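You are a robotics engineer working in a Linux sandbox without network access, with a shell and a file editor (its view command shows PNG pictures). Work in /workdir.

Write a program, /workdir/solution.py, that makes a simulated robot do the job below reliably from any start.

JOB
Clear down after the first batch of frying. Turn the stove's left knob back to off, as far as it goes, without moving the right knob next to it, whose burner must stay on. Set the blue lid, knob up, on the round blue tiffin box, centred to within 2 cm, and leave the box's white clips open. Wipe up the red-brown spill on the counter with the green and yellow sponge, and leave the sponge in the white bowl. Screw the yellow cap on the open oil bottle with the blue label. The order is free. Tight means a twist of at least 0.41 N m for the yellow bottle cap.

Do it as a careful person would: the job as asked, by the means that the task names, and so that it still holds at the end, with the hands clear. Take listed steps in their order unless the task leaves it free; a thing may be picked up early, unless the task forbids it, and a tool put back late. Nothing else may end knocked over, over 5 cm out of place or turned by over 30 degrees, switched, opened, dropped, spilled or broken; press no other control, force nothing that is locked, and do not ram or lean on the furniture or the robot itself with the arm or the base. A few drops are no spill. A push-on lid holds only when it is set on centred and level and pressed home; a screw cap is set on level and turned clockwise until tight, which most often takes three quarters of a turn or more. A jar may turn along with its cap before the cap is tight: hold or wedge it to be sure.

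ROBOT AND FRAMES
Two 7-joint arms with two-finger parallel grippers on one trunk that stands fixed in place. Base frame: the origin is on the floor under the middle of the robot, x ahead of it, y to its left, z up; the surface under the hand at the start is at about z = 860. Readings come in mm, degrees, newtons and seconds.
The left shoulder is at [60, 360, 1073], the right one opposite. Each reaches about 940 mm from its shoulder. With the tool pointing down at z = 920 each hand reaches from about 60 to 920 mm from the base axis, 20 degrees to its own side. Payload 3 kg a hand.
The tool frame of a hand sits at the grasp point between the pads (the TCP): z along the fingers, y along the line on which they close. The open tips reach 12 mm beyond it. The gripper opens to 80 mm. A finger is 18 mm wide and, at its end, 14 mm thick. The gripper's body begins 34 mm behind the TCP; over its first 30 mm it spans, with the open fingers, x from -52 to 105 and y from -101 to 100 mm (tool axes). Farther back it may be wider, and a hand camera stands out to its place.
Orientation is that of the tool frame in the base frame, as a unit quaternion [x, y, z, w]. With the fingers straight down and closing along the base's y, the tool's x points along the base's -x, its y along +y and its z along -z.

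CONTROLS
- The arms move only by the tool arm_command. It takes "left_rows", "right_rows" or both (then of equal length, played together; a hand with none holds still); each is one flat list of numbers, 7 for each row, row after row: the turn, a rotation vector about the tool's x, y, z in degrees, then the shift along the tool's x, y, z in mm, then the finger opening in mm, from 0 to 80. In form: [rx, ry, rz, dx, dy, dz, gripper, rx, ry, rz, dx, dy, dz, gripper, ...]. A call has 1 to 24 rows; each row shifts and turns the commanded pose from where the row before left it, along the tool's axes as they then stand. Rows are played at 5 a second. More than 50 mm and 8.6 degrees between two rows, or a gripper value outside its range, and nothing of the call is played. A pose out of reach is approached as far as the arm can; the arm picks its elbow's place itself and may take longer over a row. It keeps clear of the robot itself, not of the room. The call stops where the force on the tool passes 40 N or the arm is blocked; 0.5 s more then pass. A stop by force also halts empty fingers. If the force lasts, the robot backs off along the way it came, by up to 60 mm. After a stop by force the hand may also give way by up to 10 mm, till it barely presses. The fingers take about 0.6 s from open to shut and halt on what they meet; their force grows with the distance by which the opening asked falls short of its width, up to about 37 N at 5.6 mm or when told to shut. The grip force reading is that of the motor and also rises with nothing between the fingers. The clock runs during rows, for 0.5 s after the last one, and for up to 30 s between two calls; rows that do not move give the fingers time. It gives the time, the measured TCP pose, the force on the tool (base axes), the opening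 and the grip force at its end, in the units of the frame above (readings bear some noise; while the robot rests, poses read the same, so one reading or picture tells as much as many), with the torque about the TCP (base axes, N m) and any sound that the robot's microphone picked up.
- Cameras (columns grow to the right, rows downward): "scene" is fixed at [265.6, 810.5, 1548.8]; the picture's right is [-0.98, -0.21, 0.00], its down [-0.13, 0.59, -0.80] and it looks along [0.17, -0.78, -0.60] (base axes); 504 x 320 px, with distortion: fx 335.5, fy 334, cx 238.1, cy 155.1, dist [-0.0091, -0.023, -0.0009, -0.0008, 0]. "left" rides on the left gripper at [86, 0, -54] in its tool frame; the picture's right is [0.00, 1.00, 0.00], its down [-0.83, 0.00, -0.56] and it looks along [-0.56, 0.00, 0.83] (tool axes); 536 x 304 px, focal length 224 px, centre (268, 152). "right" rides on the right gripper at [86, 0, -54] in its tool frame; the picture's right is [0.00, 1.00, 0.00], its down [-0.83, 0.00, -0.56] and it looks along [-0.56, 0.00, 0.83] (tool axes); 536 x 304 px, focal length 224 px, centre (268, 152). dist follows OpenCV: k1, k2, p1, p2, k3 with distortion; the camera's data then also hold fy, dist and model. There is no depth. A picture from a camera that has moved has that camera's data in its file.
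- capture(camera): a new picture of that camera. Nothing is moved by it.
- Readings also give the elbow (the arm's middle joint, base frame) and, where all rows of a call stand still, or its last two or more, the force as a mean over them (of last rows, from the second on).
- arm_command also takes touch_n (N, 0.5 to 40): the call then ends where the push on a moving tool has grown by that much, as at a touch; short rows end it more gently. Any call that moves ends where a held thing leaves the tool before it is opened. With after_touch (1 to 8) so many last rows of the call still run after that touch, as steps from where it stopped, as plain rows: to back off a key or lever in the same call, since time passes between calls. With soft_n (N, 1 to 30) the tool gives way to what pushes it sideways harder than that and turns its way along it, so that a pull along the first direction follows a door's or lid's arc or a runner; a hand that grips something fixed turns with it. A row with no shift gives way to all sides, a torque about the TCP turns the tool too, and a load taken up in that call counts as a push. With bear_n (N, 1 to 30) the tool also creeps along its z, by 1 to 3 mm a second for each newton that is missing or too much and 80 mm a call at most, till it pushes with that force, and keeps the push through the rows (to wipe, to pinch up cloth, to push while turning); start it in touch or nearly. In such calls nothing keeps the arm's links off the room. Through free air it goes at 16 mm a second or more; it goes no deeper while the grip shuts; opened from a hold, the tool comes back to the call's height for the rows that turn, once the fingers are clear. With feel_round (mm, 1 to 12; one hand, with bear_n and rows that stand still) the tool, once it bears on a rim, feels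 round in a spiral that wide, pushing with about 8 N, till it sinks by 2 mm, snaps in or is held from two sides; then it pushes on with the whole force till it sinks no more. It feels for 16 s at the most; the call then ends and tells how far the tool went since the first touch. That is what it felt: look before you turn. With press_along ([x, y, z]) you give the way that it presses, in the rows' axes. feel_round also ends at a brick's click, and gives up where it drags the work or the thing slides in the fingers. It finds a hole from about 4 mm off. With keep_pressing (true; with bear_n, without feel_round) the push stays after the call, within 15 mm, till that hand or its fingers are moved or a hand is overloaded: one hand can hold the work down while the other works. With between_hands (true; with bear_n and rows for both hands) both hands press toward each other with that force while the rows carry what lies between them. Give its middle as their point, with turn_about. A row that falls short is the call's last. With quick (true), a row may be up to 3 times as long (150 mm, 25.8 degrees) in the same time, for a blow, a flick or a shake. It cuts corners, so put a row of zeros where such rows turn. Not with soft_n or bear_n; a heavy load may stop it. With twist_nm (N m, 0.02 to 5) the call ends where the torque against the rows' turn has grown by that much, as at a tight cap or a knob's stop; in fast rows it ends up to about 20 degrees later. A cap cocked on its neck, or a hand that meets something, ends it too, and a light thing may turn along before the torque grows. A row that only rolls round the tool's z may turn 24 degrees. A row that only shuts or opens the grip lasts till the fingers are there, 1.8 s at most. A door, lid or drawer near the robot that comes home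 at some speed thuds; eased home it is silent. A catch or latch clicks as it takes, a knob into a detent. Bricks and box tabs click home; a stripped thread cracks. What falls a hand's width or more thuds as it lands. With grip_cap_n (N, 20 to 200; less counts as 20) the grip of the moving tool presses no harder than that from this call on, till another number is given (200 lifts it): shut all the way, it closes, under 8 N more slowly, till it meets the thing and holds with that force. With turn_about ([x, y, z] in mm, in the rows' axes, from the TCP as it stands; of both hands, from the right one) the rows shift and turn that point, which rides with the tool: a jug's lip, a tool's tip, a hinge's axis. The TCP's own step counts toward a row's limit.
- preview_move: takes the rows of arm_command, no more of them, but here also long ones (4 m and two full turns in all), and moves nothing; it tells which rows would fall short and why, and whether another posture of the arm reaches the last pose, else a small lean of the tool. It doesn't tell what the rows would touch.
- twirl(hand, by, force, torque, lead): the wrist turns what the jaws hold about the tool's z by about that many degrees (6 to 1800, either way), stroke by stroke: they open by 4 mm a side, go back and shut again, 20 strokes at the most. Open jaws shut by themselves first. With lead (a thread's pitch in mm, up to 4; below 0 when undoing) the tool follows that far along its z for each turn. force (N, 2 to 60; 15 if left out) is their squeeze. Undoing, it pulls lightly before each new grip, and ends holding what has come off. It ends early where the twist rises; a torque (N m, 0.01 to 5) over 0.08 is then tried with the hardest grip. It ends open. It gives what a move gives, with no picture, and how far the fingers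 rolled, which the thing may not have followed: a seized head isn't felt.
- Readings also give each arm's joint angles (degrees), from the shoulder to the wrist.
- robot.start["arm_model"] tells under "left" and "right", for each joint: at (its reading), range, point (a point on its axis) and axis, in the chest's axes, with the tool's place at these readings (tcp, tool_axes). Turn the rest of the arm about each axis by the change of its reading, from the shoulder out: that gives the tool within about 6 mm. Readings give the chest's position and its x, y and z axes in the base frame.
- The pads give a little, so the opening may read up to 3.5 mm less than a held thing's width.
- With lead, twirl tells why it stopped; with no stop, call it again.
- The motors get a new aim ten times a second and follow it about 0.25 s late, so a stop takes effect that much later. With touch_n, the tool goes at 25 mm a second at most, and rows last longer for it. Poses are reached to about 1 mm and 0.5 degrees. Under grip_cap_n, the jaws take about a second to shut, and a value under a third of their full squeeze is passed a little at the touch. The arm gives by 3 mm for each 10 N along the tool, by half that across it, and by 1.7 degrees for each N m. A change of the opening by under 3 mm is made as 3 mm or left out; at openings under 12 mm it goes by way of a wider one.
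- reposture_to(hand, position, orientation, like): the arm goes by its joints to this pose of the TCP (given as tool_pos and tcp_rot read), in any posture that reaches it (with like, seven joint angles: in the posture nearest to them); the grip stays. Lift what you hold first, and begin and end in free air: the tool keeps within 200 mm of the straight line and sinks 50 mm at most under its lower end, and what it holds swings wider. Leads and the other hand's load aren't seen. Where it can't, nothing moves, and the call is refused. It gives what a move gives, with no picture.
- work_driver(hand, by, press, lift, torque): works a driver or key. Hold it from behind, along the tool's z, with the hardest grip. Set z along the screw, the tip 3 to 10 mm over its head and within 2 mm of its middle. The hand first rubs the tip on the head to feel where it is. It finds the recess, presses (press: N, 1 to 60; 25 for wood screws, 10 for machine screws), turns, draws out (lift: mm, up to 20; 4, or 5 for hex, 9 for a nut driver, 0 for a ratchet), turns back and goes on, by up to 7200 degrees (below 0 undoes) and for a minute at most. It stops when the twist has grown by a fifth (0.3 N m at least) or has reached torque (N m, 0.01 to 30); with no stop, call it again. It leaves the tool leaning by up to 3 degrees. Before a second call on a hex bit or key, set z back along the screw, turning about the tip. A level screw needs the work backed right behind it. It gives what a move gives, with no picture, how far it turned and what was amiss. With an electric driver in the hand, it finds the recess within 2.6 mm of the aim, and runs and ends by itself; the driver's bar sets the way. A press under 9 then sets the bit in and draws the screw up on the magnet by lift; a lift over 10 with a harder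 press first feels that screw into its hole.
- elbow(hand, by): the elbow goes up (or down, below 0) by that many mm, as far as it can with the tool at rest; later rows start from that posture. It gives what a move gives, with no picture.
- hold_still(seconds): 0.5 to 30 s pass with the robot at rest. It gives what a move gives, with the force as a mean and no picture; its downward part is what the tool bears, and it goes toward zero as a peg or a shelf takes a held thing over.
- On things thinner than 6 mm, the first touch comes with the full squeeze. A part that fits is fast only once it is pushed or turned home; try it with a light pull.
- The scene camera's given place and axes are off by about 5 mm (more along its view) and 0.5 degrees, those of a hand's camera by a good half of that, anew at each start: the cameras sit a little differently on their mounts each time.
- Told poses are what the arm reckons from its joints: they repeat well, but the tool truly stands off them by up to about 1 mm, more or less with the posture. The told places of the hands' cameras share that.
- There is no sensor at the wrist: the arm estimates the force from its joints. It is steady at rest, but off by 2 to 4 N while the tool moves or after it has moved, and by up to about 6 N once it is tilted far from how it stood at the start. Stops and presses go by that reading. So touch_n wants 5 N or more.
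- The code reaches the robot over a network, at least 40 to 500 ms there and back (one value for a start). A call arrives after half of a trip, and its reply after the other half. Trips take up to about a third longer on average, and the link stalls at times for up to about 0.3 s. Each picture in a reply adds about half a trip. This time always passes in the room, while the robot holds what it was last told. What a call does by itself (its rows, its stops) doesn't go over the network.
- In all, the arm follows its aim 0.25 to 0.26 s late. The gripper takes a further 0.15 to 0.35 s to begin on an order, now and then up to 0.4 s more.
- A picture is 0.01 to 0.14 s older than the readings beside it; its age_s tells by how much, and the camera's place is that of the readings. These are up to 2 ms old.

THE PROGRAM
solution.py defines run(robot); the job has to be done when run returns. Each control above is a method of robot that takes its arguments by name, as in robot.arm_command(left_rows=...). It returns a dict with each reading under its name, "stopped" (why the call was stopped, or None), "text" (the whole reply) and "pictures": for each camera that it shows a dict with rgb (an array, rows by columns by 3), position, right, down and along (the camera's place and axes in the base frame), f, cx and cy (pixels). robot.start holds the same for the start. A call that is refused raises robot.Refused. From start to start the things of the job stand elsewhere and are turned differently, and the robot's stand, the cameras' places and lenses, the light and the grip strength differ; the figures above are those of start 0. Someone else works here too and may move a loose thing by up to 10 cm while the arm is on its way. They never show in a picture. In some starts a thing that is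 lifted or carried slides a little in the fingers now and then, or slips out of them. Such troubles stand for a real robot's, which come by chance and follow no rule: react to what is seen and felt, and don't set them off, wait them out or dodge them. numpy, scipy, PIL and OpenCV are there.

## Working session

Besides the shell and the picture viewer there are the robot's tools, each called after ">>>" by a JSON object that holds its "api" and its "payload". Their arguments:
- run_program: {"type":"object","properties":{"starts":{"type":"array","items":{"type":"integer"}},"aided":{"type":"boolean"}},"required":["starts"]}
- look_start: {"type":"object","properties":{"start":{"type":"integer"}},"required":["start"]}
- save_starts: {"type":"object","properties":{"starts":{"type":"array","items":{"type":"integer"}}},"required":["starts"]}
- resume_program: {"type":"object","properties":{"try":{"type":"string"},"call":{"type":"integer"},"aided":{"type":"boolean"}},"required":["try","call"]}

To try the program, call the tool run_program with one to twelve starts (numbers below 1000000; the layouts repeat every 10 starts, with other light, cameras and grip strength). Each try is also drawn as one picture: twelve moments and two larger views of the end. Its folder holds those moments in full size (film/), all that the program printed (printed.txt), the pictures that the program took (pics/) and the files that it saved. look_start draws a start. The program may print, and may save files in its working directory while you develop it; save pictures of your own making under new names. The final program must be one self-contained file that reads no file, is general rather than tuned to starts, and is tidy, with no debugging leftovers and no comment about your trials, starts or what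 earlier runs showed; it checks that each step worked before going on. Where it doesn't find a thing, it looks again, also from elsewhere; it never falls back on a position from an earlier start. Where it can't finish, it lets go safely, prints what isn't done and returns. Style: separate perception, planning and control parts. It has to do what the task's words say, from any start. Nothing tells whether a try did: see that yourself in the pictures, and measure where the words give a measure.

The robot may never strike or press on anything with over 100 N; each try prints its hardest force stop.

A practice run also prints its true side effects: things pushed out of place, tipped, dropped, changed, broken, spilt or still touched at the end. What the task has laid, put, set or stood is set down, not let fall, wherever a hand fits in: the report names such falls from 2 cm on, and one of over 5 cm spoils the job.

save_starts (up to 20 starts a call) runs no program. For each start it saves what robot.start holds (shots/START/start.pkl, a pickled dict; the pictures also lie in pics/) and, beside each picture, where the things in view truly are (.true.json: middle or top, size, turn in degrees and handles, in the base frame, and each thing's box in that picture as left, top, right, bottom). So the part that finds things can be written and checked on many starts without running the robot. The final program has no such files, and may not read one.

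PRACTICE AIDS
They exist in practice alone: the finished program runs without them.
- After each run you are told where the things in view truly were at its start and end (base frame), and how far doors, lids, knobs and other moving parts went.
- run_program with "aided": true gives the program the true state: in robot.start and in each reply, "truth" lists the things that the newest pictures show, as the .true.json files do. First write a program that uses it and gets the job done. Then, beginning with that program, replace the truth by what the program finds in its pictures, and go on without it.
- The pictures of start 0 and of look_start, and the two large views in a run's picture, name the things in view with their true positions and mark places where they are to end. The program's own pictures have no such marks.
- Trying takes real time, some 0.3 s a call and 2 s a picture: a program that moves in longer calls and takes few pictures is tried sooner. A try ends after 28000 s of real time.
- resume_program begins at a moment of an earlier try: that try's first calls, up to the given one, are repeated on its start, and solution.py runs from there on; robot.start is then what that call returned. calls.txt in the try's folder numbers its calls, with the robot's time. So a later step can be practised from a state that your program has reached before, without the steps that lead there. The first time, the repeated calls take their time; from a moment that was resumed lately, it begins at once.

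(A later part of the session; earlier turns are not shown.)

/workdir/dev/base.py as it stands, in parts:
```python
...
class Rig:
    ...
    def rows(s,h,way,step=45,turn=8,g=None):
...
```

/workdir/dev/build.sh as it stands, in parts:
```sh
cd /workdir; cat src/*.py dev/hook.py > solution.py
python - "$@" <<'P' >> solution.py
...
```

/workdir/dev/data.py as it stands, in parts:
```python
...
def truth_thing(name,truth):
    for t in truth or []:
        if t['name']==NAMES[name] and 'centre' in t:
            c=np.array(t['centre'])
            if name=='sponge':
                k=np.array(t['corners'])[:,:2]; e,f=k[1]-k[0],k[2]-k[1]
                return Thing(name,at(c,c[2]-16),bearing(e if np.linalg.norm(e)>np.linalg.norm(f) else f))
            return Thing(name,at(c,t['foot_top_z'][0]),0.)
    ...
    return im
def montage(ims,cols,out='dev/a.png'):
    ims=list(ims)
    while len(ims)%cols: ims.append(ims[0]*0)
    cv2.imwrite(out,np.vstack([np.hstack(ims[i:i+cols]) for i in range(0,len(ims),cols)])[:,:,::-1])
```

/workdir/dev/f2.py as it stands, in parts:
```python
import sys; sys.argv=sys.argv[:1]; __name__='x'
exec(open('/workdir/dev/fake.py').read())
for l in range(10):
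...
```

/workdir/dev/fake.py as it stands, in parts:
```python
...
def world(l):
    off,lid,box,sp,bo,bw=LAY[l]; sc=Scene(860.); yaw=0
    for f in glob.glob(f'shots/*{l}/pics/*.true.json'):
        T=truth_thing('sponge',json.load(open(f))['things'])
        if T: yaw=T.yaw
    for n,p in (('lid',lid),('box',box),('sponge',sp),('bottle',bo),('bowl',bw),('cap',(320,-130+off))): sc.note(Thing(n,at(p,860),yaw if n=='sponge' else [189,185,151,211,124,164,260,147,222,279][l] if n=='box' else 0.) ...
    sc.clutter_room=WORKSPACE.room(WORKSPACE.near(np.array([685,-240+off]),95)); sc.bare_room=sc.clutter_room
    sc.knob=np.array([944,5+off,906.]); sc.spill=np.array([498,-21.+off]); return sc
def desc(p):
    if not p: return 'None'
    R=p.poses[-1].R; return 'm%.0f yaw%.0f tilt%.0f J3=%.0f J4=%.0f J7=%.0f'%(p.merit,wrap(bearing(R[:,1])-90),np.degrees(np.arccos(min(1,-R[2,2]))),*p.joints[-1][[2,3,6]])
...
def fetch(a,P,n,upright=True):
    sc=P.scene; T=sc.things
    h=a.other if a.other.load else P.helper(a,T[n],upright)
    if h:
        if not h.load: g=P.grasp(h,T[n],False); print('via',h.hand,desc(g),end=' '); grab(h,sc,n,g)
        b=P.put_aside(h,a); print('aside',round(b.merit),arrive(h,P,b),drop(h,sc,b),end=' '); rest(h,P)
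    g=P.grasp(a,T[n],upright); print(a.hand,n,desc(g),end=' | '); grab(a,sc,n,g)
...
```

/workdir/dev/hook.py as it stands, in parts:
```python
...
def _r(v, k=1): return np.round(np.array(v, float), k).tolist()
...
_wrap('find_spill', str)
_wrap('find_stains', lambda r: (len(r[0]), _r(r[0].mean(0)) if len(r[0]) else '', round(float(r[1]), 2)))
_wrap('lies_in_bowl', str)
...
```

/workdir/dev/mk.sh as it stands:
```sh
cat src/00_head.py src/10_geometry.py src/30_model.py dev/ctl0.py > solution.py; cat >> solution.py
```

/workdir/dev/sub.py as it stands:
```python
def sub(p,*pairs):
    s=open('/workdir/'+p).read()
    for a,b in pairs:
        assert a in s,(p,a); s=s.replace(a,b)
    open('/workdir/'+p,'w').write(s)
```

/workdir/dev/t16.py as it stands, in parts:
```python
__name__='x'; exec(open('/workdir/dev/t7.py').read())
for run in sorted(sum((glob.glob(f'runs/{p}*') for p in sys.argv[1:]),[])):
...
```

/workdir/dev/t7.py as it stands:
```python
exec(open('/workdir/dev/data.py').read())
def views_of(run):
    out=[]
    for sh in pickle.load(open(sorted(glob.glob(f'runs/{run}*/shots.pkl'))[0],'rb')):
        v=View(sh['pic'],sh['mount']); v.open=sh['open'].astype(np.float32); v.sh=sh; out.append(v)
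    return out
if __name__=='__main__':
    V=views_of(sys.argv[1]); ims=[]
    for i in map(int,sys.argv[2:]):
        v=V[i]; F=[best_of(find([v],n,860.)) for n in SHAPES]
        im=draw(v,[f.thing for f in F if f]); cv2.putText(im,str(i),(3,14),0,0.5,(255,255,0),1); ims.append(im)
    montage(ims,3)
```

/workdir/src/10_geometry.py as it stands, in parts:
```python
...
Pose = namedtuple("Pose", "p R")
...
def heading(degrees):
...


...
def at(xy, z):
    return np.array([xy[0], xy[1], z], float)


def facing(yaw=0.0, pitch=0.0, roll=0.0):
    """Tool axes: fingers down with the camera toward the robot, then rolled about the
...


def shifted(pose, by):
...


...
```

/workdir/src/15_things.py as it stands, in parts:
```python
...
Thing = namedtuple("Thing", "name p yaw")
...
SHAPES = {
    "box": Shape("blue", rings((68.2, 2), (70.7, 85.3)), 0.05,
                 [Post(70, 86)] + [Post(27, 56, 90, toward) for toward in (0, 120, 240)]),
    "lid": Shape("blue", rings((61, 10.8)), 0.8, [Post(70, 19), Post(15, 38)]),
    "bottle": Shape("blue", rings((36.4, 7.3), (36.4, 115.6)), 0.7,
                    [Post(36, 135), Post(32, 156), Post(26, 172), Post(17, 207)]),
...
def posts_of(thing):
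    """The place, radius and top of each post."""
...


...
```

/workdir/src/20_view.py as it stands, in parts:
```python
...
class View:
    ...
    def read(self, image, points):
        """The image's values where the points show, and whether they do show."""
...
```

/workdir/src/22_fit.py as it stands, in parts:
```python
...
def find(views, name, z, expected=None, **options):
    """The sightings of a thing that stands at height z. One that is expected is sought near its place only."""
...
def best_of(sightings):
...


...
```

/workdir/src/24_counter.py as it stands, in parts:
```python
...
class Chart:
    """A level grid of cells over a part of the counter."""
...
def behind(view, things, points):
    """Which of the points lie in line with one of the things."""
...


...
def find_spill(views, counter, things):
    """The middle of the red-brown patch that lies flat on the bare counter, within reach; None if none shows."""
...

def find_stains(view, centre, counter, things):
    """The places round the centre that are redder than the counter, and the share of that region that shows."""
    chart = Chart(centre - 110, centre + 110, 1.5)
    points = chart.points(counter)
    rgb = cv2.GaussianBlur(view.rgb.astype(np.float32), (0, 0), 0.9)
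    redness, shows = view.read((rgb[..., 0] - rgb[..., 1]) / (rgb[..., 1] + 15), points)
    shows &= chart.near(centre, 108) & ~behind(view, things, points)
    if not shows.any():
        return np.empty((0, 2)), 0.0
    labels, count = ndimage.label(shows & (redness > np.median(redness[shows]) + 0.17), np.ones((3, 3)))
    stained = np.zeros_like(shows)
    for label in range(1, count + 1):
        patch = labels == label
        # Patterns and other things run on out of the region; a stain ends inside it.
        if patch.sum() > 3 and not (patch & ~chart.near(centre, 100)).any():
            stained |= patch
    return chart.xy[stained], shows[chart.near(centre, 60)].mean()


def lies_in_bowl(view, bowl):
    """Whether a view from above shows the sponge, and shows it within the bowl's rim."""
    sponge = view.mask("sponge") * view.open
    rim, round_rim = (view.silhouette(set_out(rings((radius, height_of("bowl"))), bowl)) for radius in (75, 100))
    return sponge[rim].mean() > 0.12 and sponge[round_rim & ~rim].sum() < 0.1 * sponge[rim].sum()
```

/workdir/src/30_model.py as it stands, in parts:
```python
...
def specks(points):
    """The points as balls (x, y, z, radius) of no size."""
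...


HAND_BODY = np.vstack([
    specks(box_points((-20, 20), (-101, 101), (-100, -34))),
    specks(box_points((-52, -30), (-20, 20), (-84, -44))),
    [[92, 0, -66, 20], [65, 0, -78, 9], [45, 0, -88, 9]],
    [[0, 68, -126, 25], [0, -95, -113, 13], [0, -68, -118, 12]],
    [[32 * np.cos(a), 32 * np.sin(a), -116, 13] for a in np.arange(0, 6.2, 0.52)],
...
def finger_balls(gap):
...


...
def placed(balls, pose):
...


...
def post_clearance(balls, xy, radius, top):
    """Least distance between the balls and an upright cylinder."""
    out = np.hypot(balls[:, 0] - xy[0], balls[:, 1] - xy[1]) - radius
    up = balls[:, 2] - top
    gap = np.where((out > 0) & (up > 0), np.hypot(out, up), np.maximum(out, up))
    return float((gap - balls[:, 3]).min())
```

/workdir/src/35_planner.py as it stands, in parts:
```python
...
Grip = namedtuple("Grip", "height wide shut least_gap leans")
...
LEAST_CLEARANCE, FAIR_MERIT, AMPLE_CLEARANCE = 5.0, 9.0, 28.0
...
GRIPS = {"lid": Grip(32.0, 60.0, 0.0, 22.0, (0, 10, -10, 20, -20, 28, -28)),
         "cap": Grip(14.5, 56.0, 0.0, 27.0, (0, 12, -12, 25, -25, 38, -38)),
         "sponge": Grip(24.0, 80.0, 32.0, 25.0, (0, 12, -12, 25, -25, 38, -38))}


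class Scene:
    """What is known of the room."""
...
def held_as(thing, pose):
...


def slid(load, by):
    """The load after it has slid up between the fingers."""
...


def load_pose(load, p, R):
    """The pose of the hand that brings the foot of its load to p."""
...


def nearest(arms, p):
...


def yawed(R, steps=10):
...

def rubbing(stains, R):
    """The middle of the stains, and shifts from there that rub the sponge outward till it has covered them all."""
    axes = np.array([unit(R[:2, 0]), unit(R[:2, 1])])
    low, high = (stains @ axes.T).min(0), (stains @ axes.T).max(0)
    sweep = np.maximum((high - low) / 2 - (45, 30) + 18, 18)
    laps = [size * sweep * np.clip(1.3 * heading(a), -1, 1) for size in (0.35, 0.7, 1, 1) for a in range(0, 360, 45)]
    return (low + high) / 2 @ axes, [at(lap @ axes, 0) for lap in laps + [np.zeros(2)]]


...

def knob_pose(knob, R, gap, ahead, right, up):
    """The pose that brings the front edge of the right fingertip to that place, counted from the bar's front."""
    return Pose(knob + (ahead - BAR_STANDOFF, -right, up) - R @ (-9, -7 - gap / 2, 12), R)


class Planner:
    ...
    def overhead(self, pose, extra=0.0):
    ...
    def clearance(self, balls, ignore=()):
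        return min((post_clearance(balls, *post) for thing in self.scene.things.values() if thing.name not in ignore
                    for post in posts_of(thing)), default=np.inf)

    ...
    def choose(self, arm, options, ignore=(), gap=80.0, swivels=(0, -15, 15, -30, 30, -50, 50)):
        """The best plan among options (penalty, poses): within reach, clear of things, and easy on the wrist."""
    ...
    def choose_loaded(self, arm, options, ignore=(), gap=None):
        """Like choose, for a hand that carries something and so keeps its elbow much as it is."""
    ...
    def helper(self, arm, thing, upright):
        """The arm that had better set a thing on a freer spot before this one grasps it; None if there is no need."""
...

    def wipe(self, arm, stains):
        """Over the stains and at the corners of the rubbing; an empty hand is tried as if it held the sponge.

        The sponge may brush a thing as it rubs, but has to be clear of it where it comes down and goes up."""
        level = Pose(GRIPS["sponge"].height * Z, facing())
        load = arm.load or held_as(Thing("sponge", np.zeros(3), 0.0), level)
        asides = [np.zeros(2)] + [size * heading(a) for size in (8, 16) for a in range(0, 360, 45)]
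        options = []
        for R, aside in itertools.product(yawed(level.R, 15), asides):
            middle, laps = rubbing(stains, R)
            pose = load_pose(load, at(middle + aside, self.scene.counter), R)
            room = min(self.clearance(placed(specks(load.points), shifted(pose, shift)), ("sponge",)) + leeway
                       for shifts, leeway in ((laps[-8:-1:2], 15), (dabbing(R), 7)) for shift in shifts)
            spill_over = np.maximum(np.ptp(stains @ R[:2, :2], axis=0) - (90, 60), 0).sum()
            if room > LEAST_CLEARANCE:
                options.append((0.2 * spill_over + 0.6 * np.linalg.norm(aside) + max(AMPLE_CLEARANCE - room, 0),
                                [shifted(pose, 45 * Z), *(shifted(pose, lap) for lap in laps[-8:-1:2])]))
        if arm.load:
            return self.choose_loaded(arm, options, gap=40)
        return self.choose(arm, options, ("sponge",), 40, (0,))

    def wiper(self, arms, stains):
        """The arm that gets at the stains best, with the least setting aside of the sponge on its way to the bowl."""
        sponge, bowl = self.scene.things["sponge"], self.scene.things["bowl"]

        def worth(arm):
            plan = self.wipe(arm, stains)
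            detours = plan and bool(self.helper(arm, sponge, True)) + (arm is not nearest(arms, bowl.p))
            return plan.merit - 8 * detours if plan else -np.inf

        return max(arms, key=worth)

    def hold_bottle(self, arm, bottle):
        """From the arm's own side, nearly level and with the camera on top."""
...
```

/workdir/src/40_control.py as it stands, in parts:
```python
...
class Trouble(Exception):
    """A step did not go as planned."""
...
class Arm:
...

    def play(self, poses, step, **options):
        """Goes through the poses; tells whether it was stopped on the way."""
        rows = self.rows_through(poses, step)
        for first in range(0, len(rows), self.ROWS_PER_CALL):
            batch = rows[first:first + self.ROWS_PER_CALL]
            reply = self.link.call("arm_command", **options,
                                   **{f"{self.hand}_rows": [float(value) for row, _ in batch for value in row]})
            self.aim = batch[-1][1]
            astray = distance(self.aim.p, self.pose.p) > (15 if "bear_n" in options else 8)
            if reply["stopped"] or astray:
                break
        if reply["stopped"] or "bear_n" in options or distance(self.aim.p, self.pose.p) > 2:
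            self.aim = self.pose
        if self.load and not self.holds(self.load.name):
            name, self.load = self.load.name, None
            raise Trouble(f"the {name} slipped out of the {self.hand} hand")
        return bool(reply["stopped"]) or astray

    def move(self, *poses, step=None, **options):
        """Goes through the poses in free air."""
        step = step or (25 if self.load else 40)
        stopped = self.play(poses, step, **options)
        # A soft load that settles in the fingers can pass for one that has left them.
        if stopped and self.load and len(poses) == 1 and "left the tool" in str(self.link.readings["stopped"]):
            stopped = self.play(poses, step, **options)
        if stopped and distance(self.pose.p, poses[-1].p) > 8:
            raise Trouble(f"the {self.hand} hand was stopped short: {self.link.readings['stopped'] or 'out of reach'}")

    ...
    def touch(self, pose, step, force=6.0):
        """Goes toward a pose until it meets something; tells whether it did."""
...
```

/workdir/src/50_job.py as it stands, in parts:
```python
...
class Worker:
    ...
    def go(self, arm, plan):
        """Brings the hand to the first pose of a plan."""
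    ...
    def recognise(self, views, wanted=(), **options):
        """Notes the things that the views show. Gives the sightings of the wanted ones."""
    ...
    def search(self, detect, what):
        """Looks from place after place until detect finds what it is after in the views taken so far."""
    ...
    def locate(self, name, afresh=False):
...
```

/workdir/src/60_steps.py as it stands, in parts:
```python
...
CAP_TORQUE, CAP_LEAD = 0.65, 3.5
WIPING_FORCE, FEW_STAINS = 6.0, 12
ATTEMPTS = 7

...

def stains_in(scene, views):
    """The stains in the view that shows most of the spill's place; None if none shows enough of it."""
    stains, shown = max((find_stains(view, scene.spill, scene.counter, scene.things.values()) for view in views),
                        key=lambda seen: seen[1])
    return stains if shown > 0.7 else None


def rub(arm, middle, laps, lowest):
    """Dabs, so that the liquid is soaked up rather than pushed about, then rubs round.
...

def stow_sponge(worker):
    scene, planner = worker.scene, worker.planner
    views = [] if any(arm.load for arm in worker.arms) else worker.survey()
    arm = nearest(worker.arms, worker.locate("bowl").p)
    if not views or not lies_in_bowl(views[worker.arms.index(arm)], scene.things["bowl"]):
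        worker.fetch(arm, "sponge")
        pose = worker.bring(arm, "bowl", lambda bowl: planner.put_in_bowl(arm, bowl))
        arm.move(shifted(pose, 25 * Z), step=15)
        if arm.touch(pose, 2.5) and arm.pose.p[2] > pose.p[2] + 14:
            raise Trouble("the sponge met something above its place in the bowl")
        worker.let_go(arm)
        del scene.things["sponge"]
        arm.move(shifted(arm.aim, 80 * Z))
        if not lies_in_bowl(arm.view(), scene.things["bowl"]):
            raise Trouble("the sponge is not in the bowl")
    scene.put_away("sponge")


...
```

```bash
cd /workdir; python - <<'E'
exec(open('/workdir/dev/sub.py').read())
sub('src/40_control.py',
('''    def play(self, poses, step, **options):''','''    def play(self, poses, step, retries=4, **options):'''),
('''            raise Trouble(f"the {name} slipped out of the {self.hand} hand")
''','''            raise Trouble(f"the {name} slipped out of the {self.hand} hand")
        # A soft load that settles in the fingers can pass for one that has left them.
        alarm = re.search(r"row (\\d+).*left the tool", str(reply["stopped"]))
        if alarm and self.load and retries:
            rest = rows[first + min(int(alarm.group(1)), len(batch)) - 1:]
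            return self.play([pose for _, pose in rest], step, retries - 1, **options)
'''),
('''        step = step or (25 if self.load else 40)
        stopped = self.play(poses, step, **options)
        # A soft load that settles in the fingers can pass for one that has left them.
        if stopped and self.load and len(poses) == 1 and "left the tool" in str(self.link.readings["stopped"]):
            stopped = self.play(poses, step, **options)
''','''        stopped = self.play(poses, step or (25 if self.load else 40))
'''),
("    def move(self, *poses, step=None, **options):","    def move(self, *poses, step=None):"))

s=open('src/24_counter.py').read(); a=s.index('def find_stains'); b=s.index('def lies_in_bowl')
s=s[:a]+'''def find_stains(views, centre, counter, things):
    """The places round the centre that are redder than the counter; None if the views show too little of it."""
    chart = Chart(centre - 125, centre + 125, 1.5)
    points = chart.points(counter)
    red, shown, stained = np.zeros((3, *points.shape[:2]), bool)
    for view in views:
        rgb = cv2.GaussianBlur(view.rgb.astype(np.float32), (0, 0), 0.9)
        redness, shows = view.read((rgb[..., 0] - rgb[..., 1]) / (rgb[..., 1] + 15), points)
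        shows &= chart.near(centre, 123) & ~behind(view, things, points)
        if shows.sum() > 1000:
            red |= shows & (redness > np.median(redness[shows]) + 0.17)
            shown |= shows
    labels, count = ndimage.label(red, np.ones((3, 3)))
    for label in range(1, count + 1):
        patch = labels == label
        # Patterns and other things run on out of the region; a stain ends inside it.
        if patch.sum() > 3 and not (patch & ~chart.near(centre, 115)).any():
            stained |= patch
    return chart.xy[stained] if shown[chart.near(centre, 60)].mean() > 0.7 else None


'''+s[b:]
open('src/24_counter.py','w').write(s)

sub('src/30_model.py',
('''    """Least distance between the balls and an upright cylinder."""
    out = np.hypot(balls[:, 0] - xy[0], balls[:, 1] - xy[1]) - radius
    up = balls[:, 2] - top
    gap = np.where((out > 0) & (up > 0), np.hypot(out, up), np.maximum(out, up))
    return float((gap - balls[:, 3]).min())''',
'''    """Least distance between a set of balls, or each of several sets, and an upright cylinder."""
    out = np.hypot(balls[..., 0] - xy[0], balls[..., 1] - xy[1]) - radius
    up = balls[..., 2] - top
    gap = np.where((out > 0) & (up > 0), np.hypot(out, up), np.maximum(out, up))
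    return (gap - balls[..., 3]).min(-1)'''))

s=open('src/35_planner.py').read()
a=s.index('def rubbing'); b=s.index('def knob_pose')
s=s[:a]+'''def thickest(stains):
    """A sample of the stains round the place where they lie thickest."""
    stains = stains[::1 + len(stains) // 150]
    near = cdist(stains, stains) < 55
    return stains[near[near.sum(1).argmax()]]


def dabbing(stains, spots, R):
    """Some of the spots for the sponge, such that each stain gets well under it, and the share that does not."""
    inside = (SPONGE_SOLE - np.abs((stains - spots[:, None]) @ R[:2, :2])).min(-1)
    soaked, left, dabs = np.clip(inside / 22, 0, 1), np.ones(len(stains)), []
    while not dabs or len(dabs) < 6 and (soaked * left).max() > 0.25:
        best = (soaked @ left ** 2).argmax()
        dabs.append(spots[best])
        left = left * (1 - soaked[best])
    return np.array(dabs), left.mean()


def rubbing(middle, spots, R):
    """The spots that come nearest to the laps round the middle."""
    return spots[cdist(middle + LAPS @ R[:2, :2].T, spots).argmin(1)]


'''+s[b:]
a=s.index('    def wipe(self'); b=s.index('    def wiper(self')
s=s[:a]+'''    def wipe(self, arm, stains):
        """Over the stains, on each dab and along the laps; an empty hand is tried as if it held the sponge."""
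        stains, level = thickest(stains), Pose(GRIPS["sponge"].height * Z, facing())
        load = arm.load or held_as(Thing("sponge", np.zeros(3), 0.0), level)
        middle, hand = at(stains.mean(0), self.scene.counter), np.vstack([HAND_BODY, finger_balls(40)])
        grid = Chart((-55, -55), (56, 56), 5.0).xy.reshape(-1, 2)
        grid = grid[np.argsort(np.linalg.norm(grid, axis=1))]
        shifts = np.pad(grid, ((0, 0), (0, 2)))[:, None]
        options = []
        for R in yawed(level.R, 15):
            pose = load_pose(load, middle, R)
            room = np.minimum(self.clearance(placed(hand, pose) + shifts, ("sponge",)) - LEAST_CLEARANCE,
                              self.clearance(placed(specks(load.points[::2]), pose) + shifts, ("sponge",)))
            if (room > 12).any():
                dabs, missed = dabbing(stains - middle[:2], grid[room > 3], R)
                laps = rubbing(dabs.mean(0), grid[room > 10], R)
                poses = [shifted(pose, at(spot, 0)) for spot in (*dabs, *laps)]
                if missed < 0.8:
                    options.append((60 * missed + len(dabs), [shifted(poses[0], 45 * Z), *poses]))
        if arm.load:
            return self.choose_loaded(arm, options, gap=40)
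        return self.choose(arm, options, ("sponge",), 40, (0,))

'''+s[b:]
open('src/35_planner.py','w').write(s)
sub('src/35_planner.py',
('''        return min((post_clearance(balls, *post) for thing in self.scene.things.values() if thing.name not in ignore
                    for post in posts_of(thing)), default=np.inf)''',
'''        """Least distance between a set of balls, or each of several sets, and the things of the job."""
        return np.min([np.full(balls.shape[:-2], np.inf)]
                      + [post_clearance(balls, *post) for thing in self.scene.things.values()
                         if thing.name not in ignore for post in posts_of(thing)], axis=0)'''),
('''         "sponge": Grip(24.0, 80.0, 32.0, 25.0, (0, 12, -12, 25, -25, 38, -38))}
''','''         "sponge": Grip(24.0, 80.0, 32.0, 25.0, (0, 12, -12, 25, -25, 38, -38))}
SPONGE_SOLE = np.array([46.0, 26.0])  # Half the length and width of the sponge while the fingers pinch its waist.
LAPS = np.array([size * np.clip(1.3 * heading(a), -1, 1) for size in (10, 20, 20) for a in range(0, 360, 45)] + [(0, 0)])
'''),
('''        """The arm that gets at the stains best, with the least setting aside of the sponge on its way to the bowl."""''',
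 '''        """The arm that gets at the stains best, with the least setting aside of the sponge; None if neither does."""'''),
('''
        def worth(arm):
            plan = self.wipe(arm, stains)
            detours = plan and bool(self.helper(arm, sponge, True)) + (arm is not nearest(arms, bowl.p))
            return plan.merit - 8 * detours if plan else -np.inf

        return max(arms, key=worth)
''','''        worth = {arm: plan.merit - 8 * (bool(self.helper(arm, sponge, True)) + (arm is not nearest(arms, bowl.p)))
                 for arm in arms if (plan := self.wipe(arm, stains))}
        return max(worth, key=worth.get, default=None)
'''))

s=open('src/60_steps.py').read()
a=s.index('def stains_in'); b=s.index('def stow_sponge')
s=s[:a]+'''def rub(arm, dabs, laps, lowest):
    """Dabs, so that the liquid is soaked up rather than pushed about, then rubs round.
    The sponge creeps up in the fingers as it is pressed on, so they are kept from going under lowest."""
    def press(poses):
        bearing_down = {"bear_n": WIPING_FORCE} if arm.pose.p[2] > lowest + 1.5 else {}
        arm.play([Pose(at(pose.p, max(arm.aim.p[2], lowest)), pose.R) for pose in poses], 12, **bearing_down)

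    level = dabs[0].p[2]
    for dab in dabs:
        arm.move(Pose(at(arm.aim.p, level + 8), dab.R), shifted(dab, 8 * Z), step=12)
        if arm.touch(shifted(dab, -2 * Z), 2.5, force=10) and arm.pose.p[2] > level + 4:
            raise Trouble("the sponge met something above the counter")
        press([dab] * 8)
    for first in range(0, len(laps), 9):
        press(laps[first:first + 9])
    arm.load = slid(arm.load, max(level - 3 - arm.pose.p[2], 0))
    arm.move(shifted(laps[-1], 45 * Z), step=15)


def wipe_spill(worker):
    scene, planner = worker.scene, worker.planner

    def stains_in(views):
        return find_stains(views, scene.spill, scene.counter, scene.things.values())

    if not scene.rubbed:
        scene.spill = worker.search(lambda views: find_spill(views, scene.counter, scene.things.values()), "spill")
    stains = worker.search(stains_in, "spill")
    if not scene.rubbed and len(stains) <= FEW_DROPS:
        stains = np.array([scene.spill + size * heading(a) for size in (15, 30) for a in range(0, 360, 6)])
    worker.locate("sponge")
    worker.locate("bowl")
    arm = len(stains) > ONE_DROP and planner.wiper(worker.arms, stains)
    lowest = scene.counter + 15
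    for _ in range(5):
        if not arm or len(stains) <= ONE_DROP:
            break
        worker.fetch(arm, "sponge")
        worker.recognise([arm.other.view()])
        plan = planner.wipe(arm, stains)
        if plan is None or plan.poses[-1].p[2] < lowest + 4:
            break
        worker.go(arm, plan)
        scene.rubbed = True
        rub(arm, plan.poses[1:-len(LAPS)], plan.poses[-len(LAPS):], lowest)
        above, views = planner.overhead(load_pose(arm.load, at(scene.spill, scene.counter), arm.aim.R), 15), []
        for ahead in (25, -70):
            arm.move(Pose(at(arm.aim.p, above.p[2]), above.R), shifted(above, ahead * above.R[:, 0]))
            views.append(arm.view())
        stains = stains_in(views)
        if stains is None:
            stains = worker.search(stains_in, "spill")
    if len(stains) > FEW_DROPS:
        raise Trouble("stains are left on the counter")


'''+s[b:]
s=s.replace("WIPING_FORCE, FEW_STAINS = 6.0, 12\n","WIPING_FORCE = 6.0\nONE_DROP, FEW_DROPS = 20, 70  # In cells of the map of stains.\n")
open('src/60_steps.py','w').write(s)
sub('dev/hook.py',("lambda r: (len(r[0]), _r(r[0].mean(0)) if len(r[0]) else '', round(float(r[1]), 2))","lambda r: r if r is None else (len(r), _r(r.mean(0)) if len(r) else '')"))
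E
cat > dev/t15.py <<'E'
__name__='x'; exec(open('/workdir/dev/t7.py').read())
ims=[]
for a in sys.argv[1:]:
    run,i,x,y=a.split(':'); V=views_of(run); V=[V[int(k)] for k in i.split(',')]; c=np.array([float(x),float(y)])
    things=[t for n in SHAPES if (t:=truth_thing(n,V[0].sh['truth'])) and not (n=='sponge' and V[0].sh['load'])]
    st=find_stains(V,c,860.,things); print(a,st is not None and len(st))
    ch=Chart(c-125,c+125,0.8); P=ch.points(860.)
    for k,v in enumerate(V):
        im=np.dstack([v.read(v.rgb[...,k].astype(float),P)[0] for k in range(3)]); im=(255*(im/255)**.65)*(0.6+0.4*v.read(v.open,P)[0][...,None]); im=im.astype(np.uint8).copy()
        if st is not None and len(st):
            m=np.zeros(im.shape[:2],bool); ij=((st-ch.low)/0.8).astype(int); m[ij[:,0],ij[:,1]]=1; m=ndimage.binary_dilation(m,iterations=5); im[m&~ndimage.binary_erosion(m)]=(0,255,255)
        cv2.putText(im,a[:-8],(3,14),0,.45,(255,255,0),1); ims.append(im)
montage(ims,4)
E
cat dev/fake.py; bash dev/build.sh
```

```text
exec(open('/workdir/dev/data.py').read())
LAY={0:(0,(325,308),(626,216),(319,7),(406,-117),(385,-388)),1:(50,(320,211),(570,243),(318,76),(314,-173),(396,-414)),2:(100,(455,273),(762,283),(387,59),(436,-71),(345,-338)),3:(100,(386,390),(730,315),(362,72),(412,-147),(410,-331)),4:(0,(349,285),(568,132),(275,72),(454,-218),(397,-372)),5:(50,(309,357),(668,266),(365,98),(314,-169),(317,-397)),6:(100,(314,291),(515,253),(320,96),(475,-112),(353,-352)),7:(100,(385,274),(599,272),(311,110),(358,-104),(318,-315)),8:(100,(401,318),(658,301),(306,165),(400,-71),(416,-320)),9:(100,(441,279),(428,489),(364,93),(451,-49),(330,-183))}
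class FA:
    def __init__(s,h): s.hand=h; s.model=ArmModel(load_start(0),h); s.load=None; s.joints=s.model.rest; s.pose=s.model.tool; s.parked=None
    park=Arm.park
def world(l):
    off,lid,box,sp,bo,bw=LAY[l]; sc=Scene(860.); yaw=0
    for f in glob.glob(f'shots/*{l}/pics/*.true.json'):
        T=truth_thing('sponge',json.load(open(f))['things'])
        if T: yaw=T.yaw
    for n,p in (('lid',lid),('box',box),('sponge',sp),('bottle',bo),('bowl',bw),('cap',(320,-130+off))): sc.note(Thing(n,at(p,860),yaw if n=='sponge' else [189,185,151,211,124,164,260,147,222,279][l] if n=='box' else 0.))
    sc.clutter_room=WORKSPACE.room(WORKSPACE.near(np.array([685,-240+off]),95)); sc.bare_room=sc.clutter_room
    sc.knob=np.array([944,5+off,906.]); sc.spill=np.array([498,-21.+off]); return sc
def desc(p):
    if not p: return 'None'
    R=p.poses[-1].R; return 'm%.0f yaw%.0f tilt%.0f J3=%.0f J4=%.0f J7=%.0f'%(p.merit,wrap(bearing(R[:,1])-90),np.degrees(np.arccos(min(1,-R[2,2]))),*p.joints[-1][[2,3,6]])
def grab(a,sc,n,p):
    a.pose=backed(p.poses[-1],45); a.joints=p.joints[-1]; a.load=held_as(sc.things.pop(n),p.poses[-1])
def arrive(a,P,p,i=0):
    w=P.carry(a,p.poses[0],p.joints[0]) if a.load else p.poses; a.pose=p.poses[i]; a.joints=p.joints[i]; return 'z%.0f'%w[0].p[2]
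def drop(a,sc,p):
    q=p.poses[-1]; n=a.load.name; sc.things[n]=Thing(n,q.p+q.R@a.load.offset,bearing(q.R[:,0])); a.load=None; return sc.things[n].p[:2].round()
def rest(a,P): a.load=None; a.other.parked=None if a.other.parked is None or a.other.pose.p[2]<1200 else a.other.parked; arrive(a,P,P.lookout(a)); a.park()
def fetch(a,P,n,upright=True):
    sc=P.scene; T=sc.things
    h=a.other if a.other.load else P.helper(a,T[n],upright)
    if h:
        if not h.load: g=P.grasp(h,T[n],False); print('via',h.hand,desc(g),end=' '); grab(h,sc,n,g)
        b=P.put_aside(h,a); print('aside',round(b.merit),arrive(h,P,b),drop(h,sc,b),end=' '); rest(h,P)
    g=P.grasp(a,T[n],upright); print(a.hand,n,desc(g),end=' | '); grab(a,sc,n,g)
L,R=FA('left'),FA('right'); L.other,R.other=R,L
if __name__=='__main__':
  for l in map(int,sys.argv[1:] or range(10)):
    t=time.time(); sc=world(l); P=Planner(sc); T=sc.things; rest(L,P); rest(R,P)
    print(f'L{l} cal',len(P.views_round(L,T['lid'])),len(P.views_round(R,T['bowl'])),'| knob',desc((k:=P.knob(L,sc.knob))[0]),k[1])
    st=sc.spill+np.array([heading(a)*(27,38) for a in range(0,360,30)])
    print('  wipe R',desc(P.wipe(R,st)),end=' | '); fetch(L,P,'sponge')
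    w=P.wipe(L,st); print('wipe',desc(w),(w.poses[0].p[:2]-sc.spill).round(),arrive(L,P,w)); print(end='  ')
    fetch(R,P,'sponge'); b=P.put_in_bowl(R,T['bowl']); print('bowl',desc(b),arrive(R,P,b)); rest(R,P); print(end='  ')
    fetch(R,P,'cap'); w=P.stand_by(R); arrive(R,P,w); R.park(); h=P.hold_bottle(L,T['bottle']); arrive(L,P,h,-1); L.park(); print('hold',desc(h),'| screw',desc(P.put(R,T['bottle'].p+202*Z,('bottle',),40))); rest(R,P); rest(L,P); print(end='  ')
    print('over',desc(P.view_over(L,T['box'])),end=' | '); fetch(L,P,'lid',False); b=P.put(L,T['box'].p+81*Z,('box',),110); print('->',desc(b),b and arrive(L,P,b),'%.0fs'%(time.time()-t))
```

```bash
cd /workdir; cat > dev/t17.py <<'E'
__name__='x'; exec(open('/workdir/dev/fake.py').read())
import matplotlib; matplotlib.use('Agg'); import matplotlib.pyplot as plt
fig,ax=plt.subplots(3,4,figsize=(16,11)); ax=ax.ravel()
for k,(l,left) in enumerate([(l,None) for l in range(10)]+[(0,(471,-57)),(6,(517,124))]):
    sc=world(l); P=Planner(sc); rest(L,P); rest(R,P)
    g=Chart((-40,-40),(40,40),1.5).xy.reshape(-1,2)
    st=sc.spill+g[np.linalg.norm(g/(28,37),axis=1)<1] if left is None else left+g[np.linalg.norm(g/(15,22),axis=1)<(1 if l==0 else .2)]
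    t=time.time(); o=[]
    for a in (R,L):
        w=P.wipe(a,st); o.append(desc(w)+(' dabs %d'%(len(w.poses)-1-len(LAPS)) if w else ''))
    print(l,o,'%.1fs'%(time.time()-t)); A=ax[k]; A.plot(*st.T,'.',c='brown',ms=1)
    for th in sc.things.values():
        for xy,r,top in posts_of(th): A.add_patch(plt.Circle(xy,r,fill=False))
    if w:
        D=np.array([p.p[:2] for p in w.poses[1:-len(LAPS)]]); A.plot(*D.T,'go'); A.plot(*np.array([p.p[:2] for p in w.poses[-len(LAPS):]]).T,'b-',lw=.7)
        for d in D: A.plot(*(d+np.array([[46,26],[46,-26],[-46,-26],[-46,26],[46,26]])@w.poses[0].R[:2,:2].T).T,'g-',lw=.5)
    A.set_xlim(sc.spill[0]-150,sc.spill[0]+150); A.set_ylim(sc.spill[1]-150,sc.spill[1]+150); A.set_aspect(1); A.set_title(f'L{l}')
plt.tight_layout(); plt.savefig('dev/a.png',dpi=80)
E
python dev/t17.py
cat > dev/t18.py <<'E'
__name__='x'; exec(open('/workdir/dev/t7.py').read())
import re
for run in sorted(sum((glob.glob(f'runs/{p}*') for p in sys.argv[1:]),[])):
    V=views_of(run[5:]); log=open(run+'/log.txt').read(); sp=np.array(list(map(float,re.search(r'find_spill \[(.*?)\]',log).group(1).split()))); o=[]
    for i in range(len(V)-1):
        if V[i].sh['cam']=='left' and V[i+1].sh['cam']=='right' and V[i].told.p[2]>1300 and V[i+1].told.p[2]>1300:
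            th=[f.thing for n in SHAPES for z in [860.] if (f:=best_of(find(V[i:i+2],n,z)))]
            st=find_stains(V[i:i+2],sp,860.,th); o.append(f'{i}:{None if st is None else len(st)}')
    print(run[5:],sp.round(),*o)
E
python dev/t18.py 024 023_start[45679]
```

```text
023_start4 [502. -20.] 0:2032 16:1865 22:1869 24:1861 37:418 46:305 56:285
023_start5 [501.  29.] 0:2024 16:1918 22:1906 24:1913 34:0 47:0
023_start6 [502.  82.] 0:2034 16:1799 22:1802 24:1798 37:0 46:0
023_start7 [502.  80.] 0:1896 16:1916 21:1942 27:1936 29:1940 39:0 52:0
023_start9 [499.  79.] 0:1848 18:1839 24:1835 26:1827 41:0 50:0
024_start100 [499. -18.] 0:1870 16:1864 22:1877 24:1881 32:647 38:626 44:609 50:606 56:618 62:620 68:629 76:614 89:423
024_start101 [504.  29.] 0:2090 17:1875 23:1864 25:1876 35:0 48:0
024_start102 [501.  80.] 0:1870 17:1842 23:1856 25:1861 40:10 49:0
024_start103 [503.  81.] 0:2176 16:1920 22:1904 24:1894 34:0 43:0
024_start104 [503. -23.] 0:2183 16:1918 22:1913 24:1916 37:51 46:20
024_start105 [502.  30.] 0:1902 16:1859 22:1863 24:1871 34:0 47:0
024_start106 [501.  78.] 0:1952 16:1859 22:1856 24:1868 32:0 34:0 42:0 51:0
024_start107 [502.  81.] 0:1885 16:1850 22:1854 24:1851 34:0 47:0
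024_start109 [498.  80.] 0:2089 17:1884 23:1877 25:1872 38:0 47:0
024_start8 [499.  80.] 0:2267 16:1945 22:1937 24:1942 37:0 45:0 54:0Traceback (most recent call last):
  File "/workdir/dev/t17.py", line 2, in <module>
    import matplotlib; matplotlib.use('Agg'); import matplotlib.pyplot as plt
    ^^^^^^^^^^^^^^^^^
ModuleNotFoundError: No module named 'matplotlib'
```

View /workdir/dev/a.png

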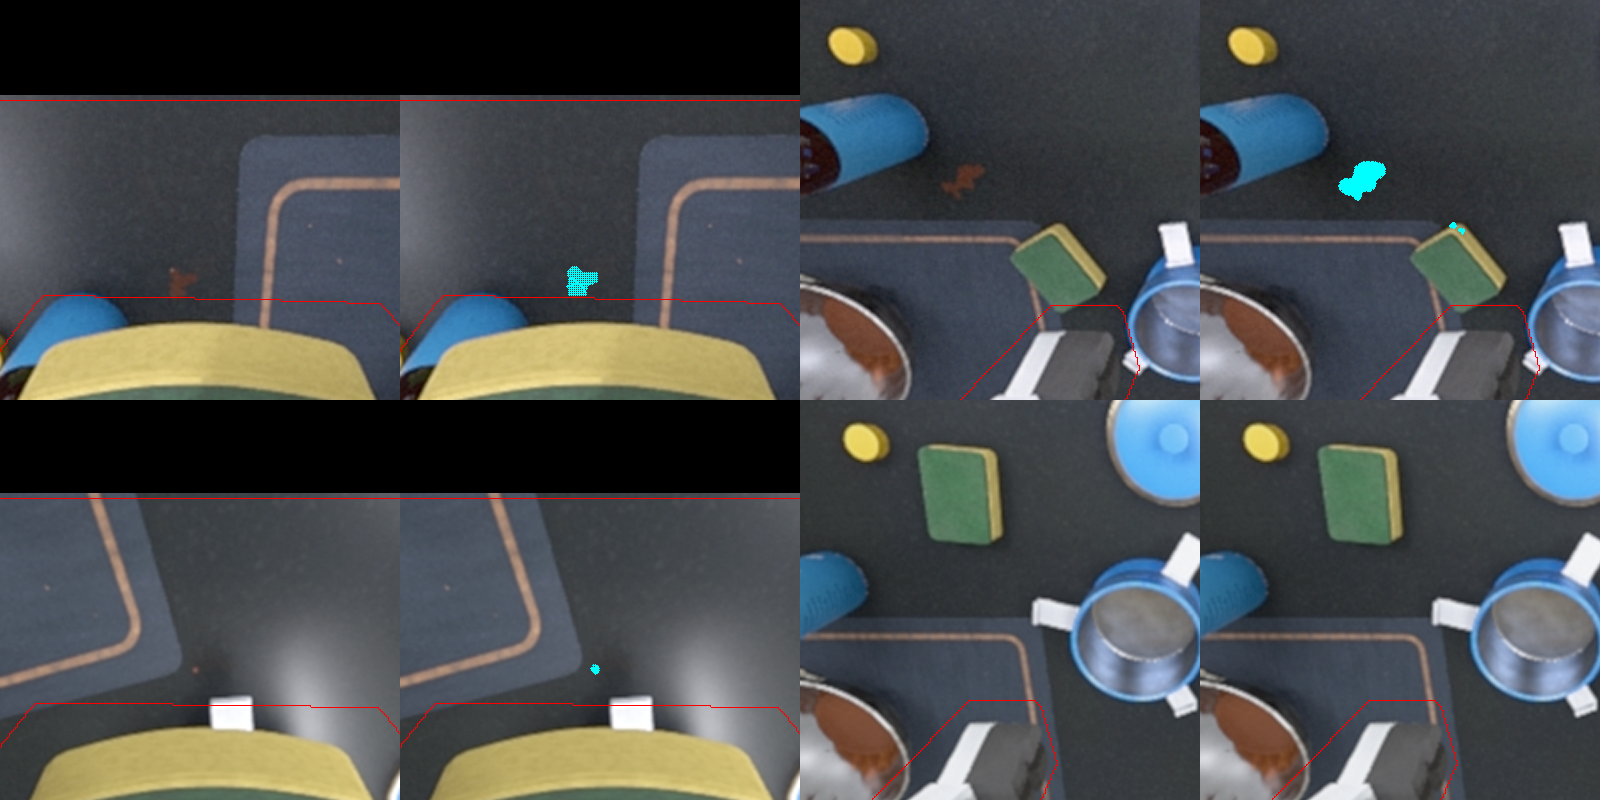

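```bash
cd /workdir; grep -n find_stains runs/023_start4/log.txt runs/024_start104/log.txt; python dev/t15.py 023_start4:30:502:-20 023_start4:37,38:502:-20 023_start4:56:502:-20 024_start104:30:502:-20 024_start104:37,38:502:-20 024_start102:40:501:80; cp dev/a.png dev/b.png
cat > dev/t17.py <<'E'
__name__='x'; exec(open('/workdir/dev/fake.py').read())
ims=[]
for k,(l,left) in enumerate([(l,None) for l in range(10)]+[(0,(471,-57)),(6,(517,124))]):
    sc=world(l); P=Planner(sc); rest(L,P); rest(R,P)
    g=Chart((-40,-40),(40,40),1.5).xy.reshape(-1,2)
    st=sc.spill+g[np.linalg.norm(g/(28,37),axis=1)<1] if left is None else left+g[np.linalg.norm(g/(15,22),axis=1)<(1 if l==0 else .2)]
    t=time.time(); o=[]
    for a in (R,L):
        w=P.wipe(a,st); o.append(desc(w)+(' dabs %d'%(len(w.poses)-1-len(LAPS)) if w else ''))
    print(l,o,'%.1fs'%(time.time()-t)); im=np.full((300,300,3),255,np.uint8); U=lambda p:(np.array(p)-sc.spill+150).round().astype(np.int32)[...,::-1]
    for u in U(st): cv2.circle(im,tuple(map(int,u)),1,(170,90,40),-1)
    for th in sc.things.values():
        for xy,r,top in posts_of(th): cv2.circle(im,tuple(map(int,U(xy))),int(r),(0,0,0))
    if w:
        D=np.array([p.p[:2] for p in w.poses[1:-len(LAPS)]]); cv2.polylines(im,[U([p.p[:2] for p in w.poses[-len(LAPS):]]).copy()],False,(0,0,255))
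        for d in D: cv2.polylines(im,[U(d+np.array([[46,26],[46,-26],[-46,-26],[-46,26]])@w.poses[0].R[:2,:2].T).copy()],True,(0,160,0))
    cv2.putText(im,f'L{l}',(3,14),0,.5,(255,0,0),1); ims.append(im)
montage(ims,4)
E
python dev/t17.py
```

```text
runs/023_start4/log.txt:126:   find_stains (1699, [499.5, -19.2], 0.82)
runs/023_start4/log.txt:127:   find_stains (1782, [499.9, -20.1], 0.94)
runs/023_start4/log.txt:161:   find_stains (11, [480.2, 29.5], 0.95)
runs/024_start104/log.txt:127:   find_stains (1752, [498.9, -22.0], 0.83)
runs/024_start104/log.txt:128:   find_stains (1852, [501.2, -20.8], 0.95)
runs/024_start104/log.txt:162:   find_stains (0, '', 0.94)
023_start4:30:502:-20 11
023_start4:37,38:502:-20 416
023_start4:56:502:-20 257
024_start104:30:502:-20 0
024_start104:37,38:502:-20 47
024_start102:40:501:80 10
0 ['None', 'm7 yaw-75 tilt0 J3=0 J4=121 J7=-34 dabs 4'] 8.8s
1 ['m23 yaw75 tilt0 J3=0 J4=120 J7=-33 dabs 4', 'm23 yaw-75 tilt0 J3=0 J4=127 J7=-38 dabs 4'] 6.2s
2 ['None', 'm23 yaw-105 tilt0 J3=0 J4=133 J7=-72 dabs 4'] 7.8s
3 ['m23 yaw75 tilt0 J3=0 J4=112 J7=-30 dabs 4', 'm23 yaw-105 tilt0 J3=0 J4=133 J7=-72 dabs 4'] 6.8s
4 ['None', 'm7 yaw-75 tilt0 J3=0 J4=118 J7=-33 dabs 6'] 7.5s
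5 ['m23 yaw75 tilt0 J3=0 J4=120 J7=-33 dabs 4', 'm23 yaw-105 tilt0 J3=0 J4=127 J7=-68 dabs 4'] 6.5s
6 ['None', 'm8 yaw-135 tilt0 J3=0 J4=133 J7=-102 dabs 4'] 8.0s
7 ['m23 yaw75 tilt0 J3=0 J4=112 J7=-30 dabs 4', 'm21 yaw15 tilt0 J3=0 J4=134 J7=47 dabs 5'] 6.9s
8 ['m2 yaw60 tilt0 J3=0 J4=112 J7=-15 dabs 3', 'm23 yaw-105 tilt0 J3=0 J4=133 J7=-72 dabs 4'] 8.0s
9 ['None', 'm22 yaw-105 tilt0 J3=0 J4=133 J7=-72 dabs 4'] 8.0s
0 ['None', 'm5 yaw-90 tilt0 J3=0 J4=121 J7=-46 dabs 3'] 6.0s
6 ['m-14 yaw120 tilt0 J3=0 J4=101 J7=-77 dabs 1', 'm-18 yaw-45 tilt0 J3=0 J4=128 J7=-14 dabs 1'] 6.0s
```

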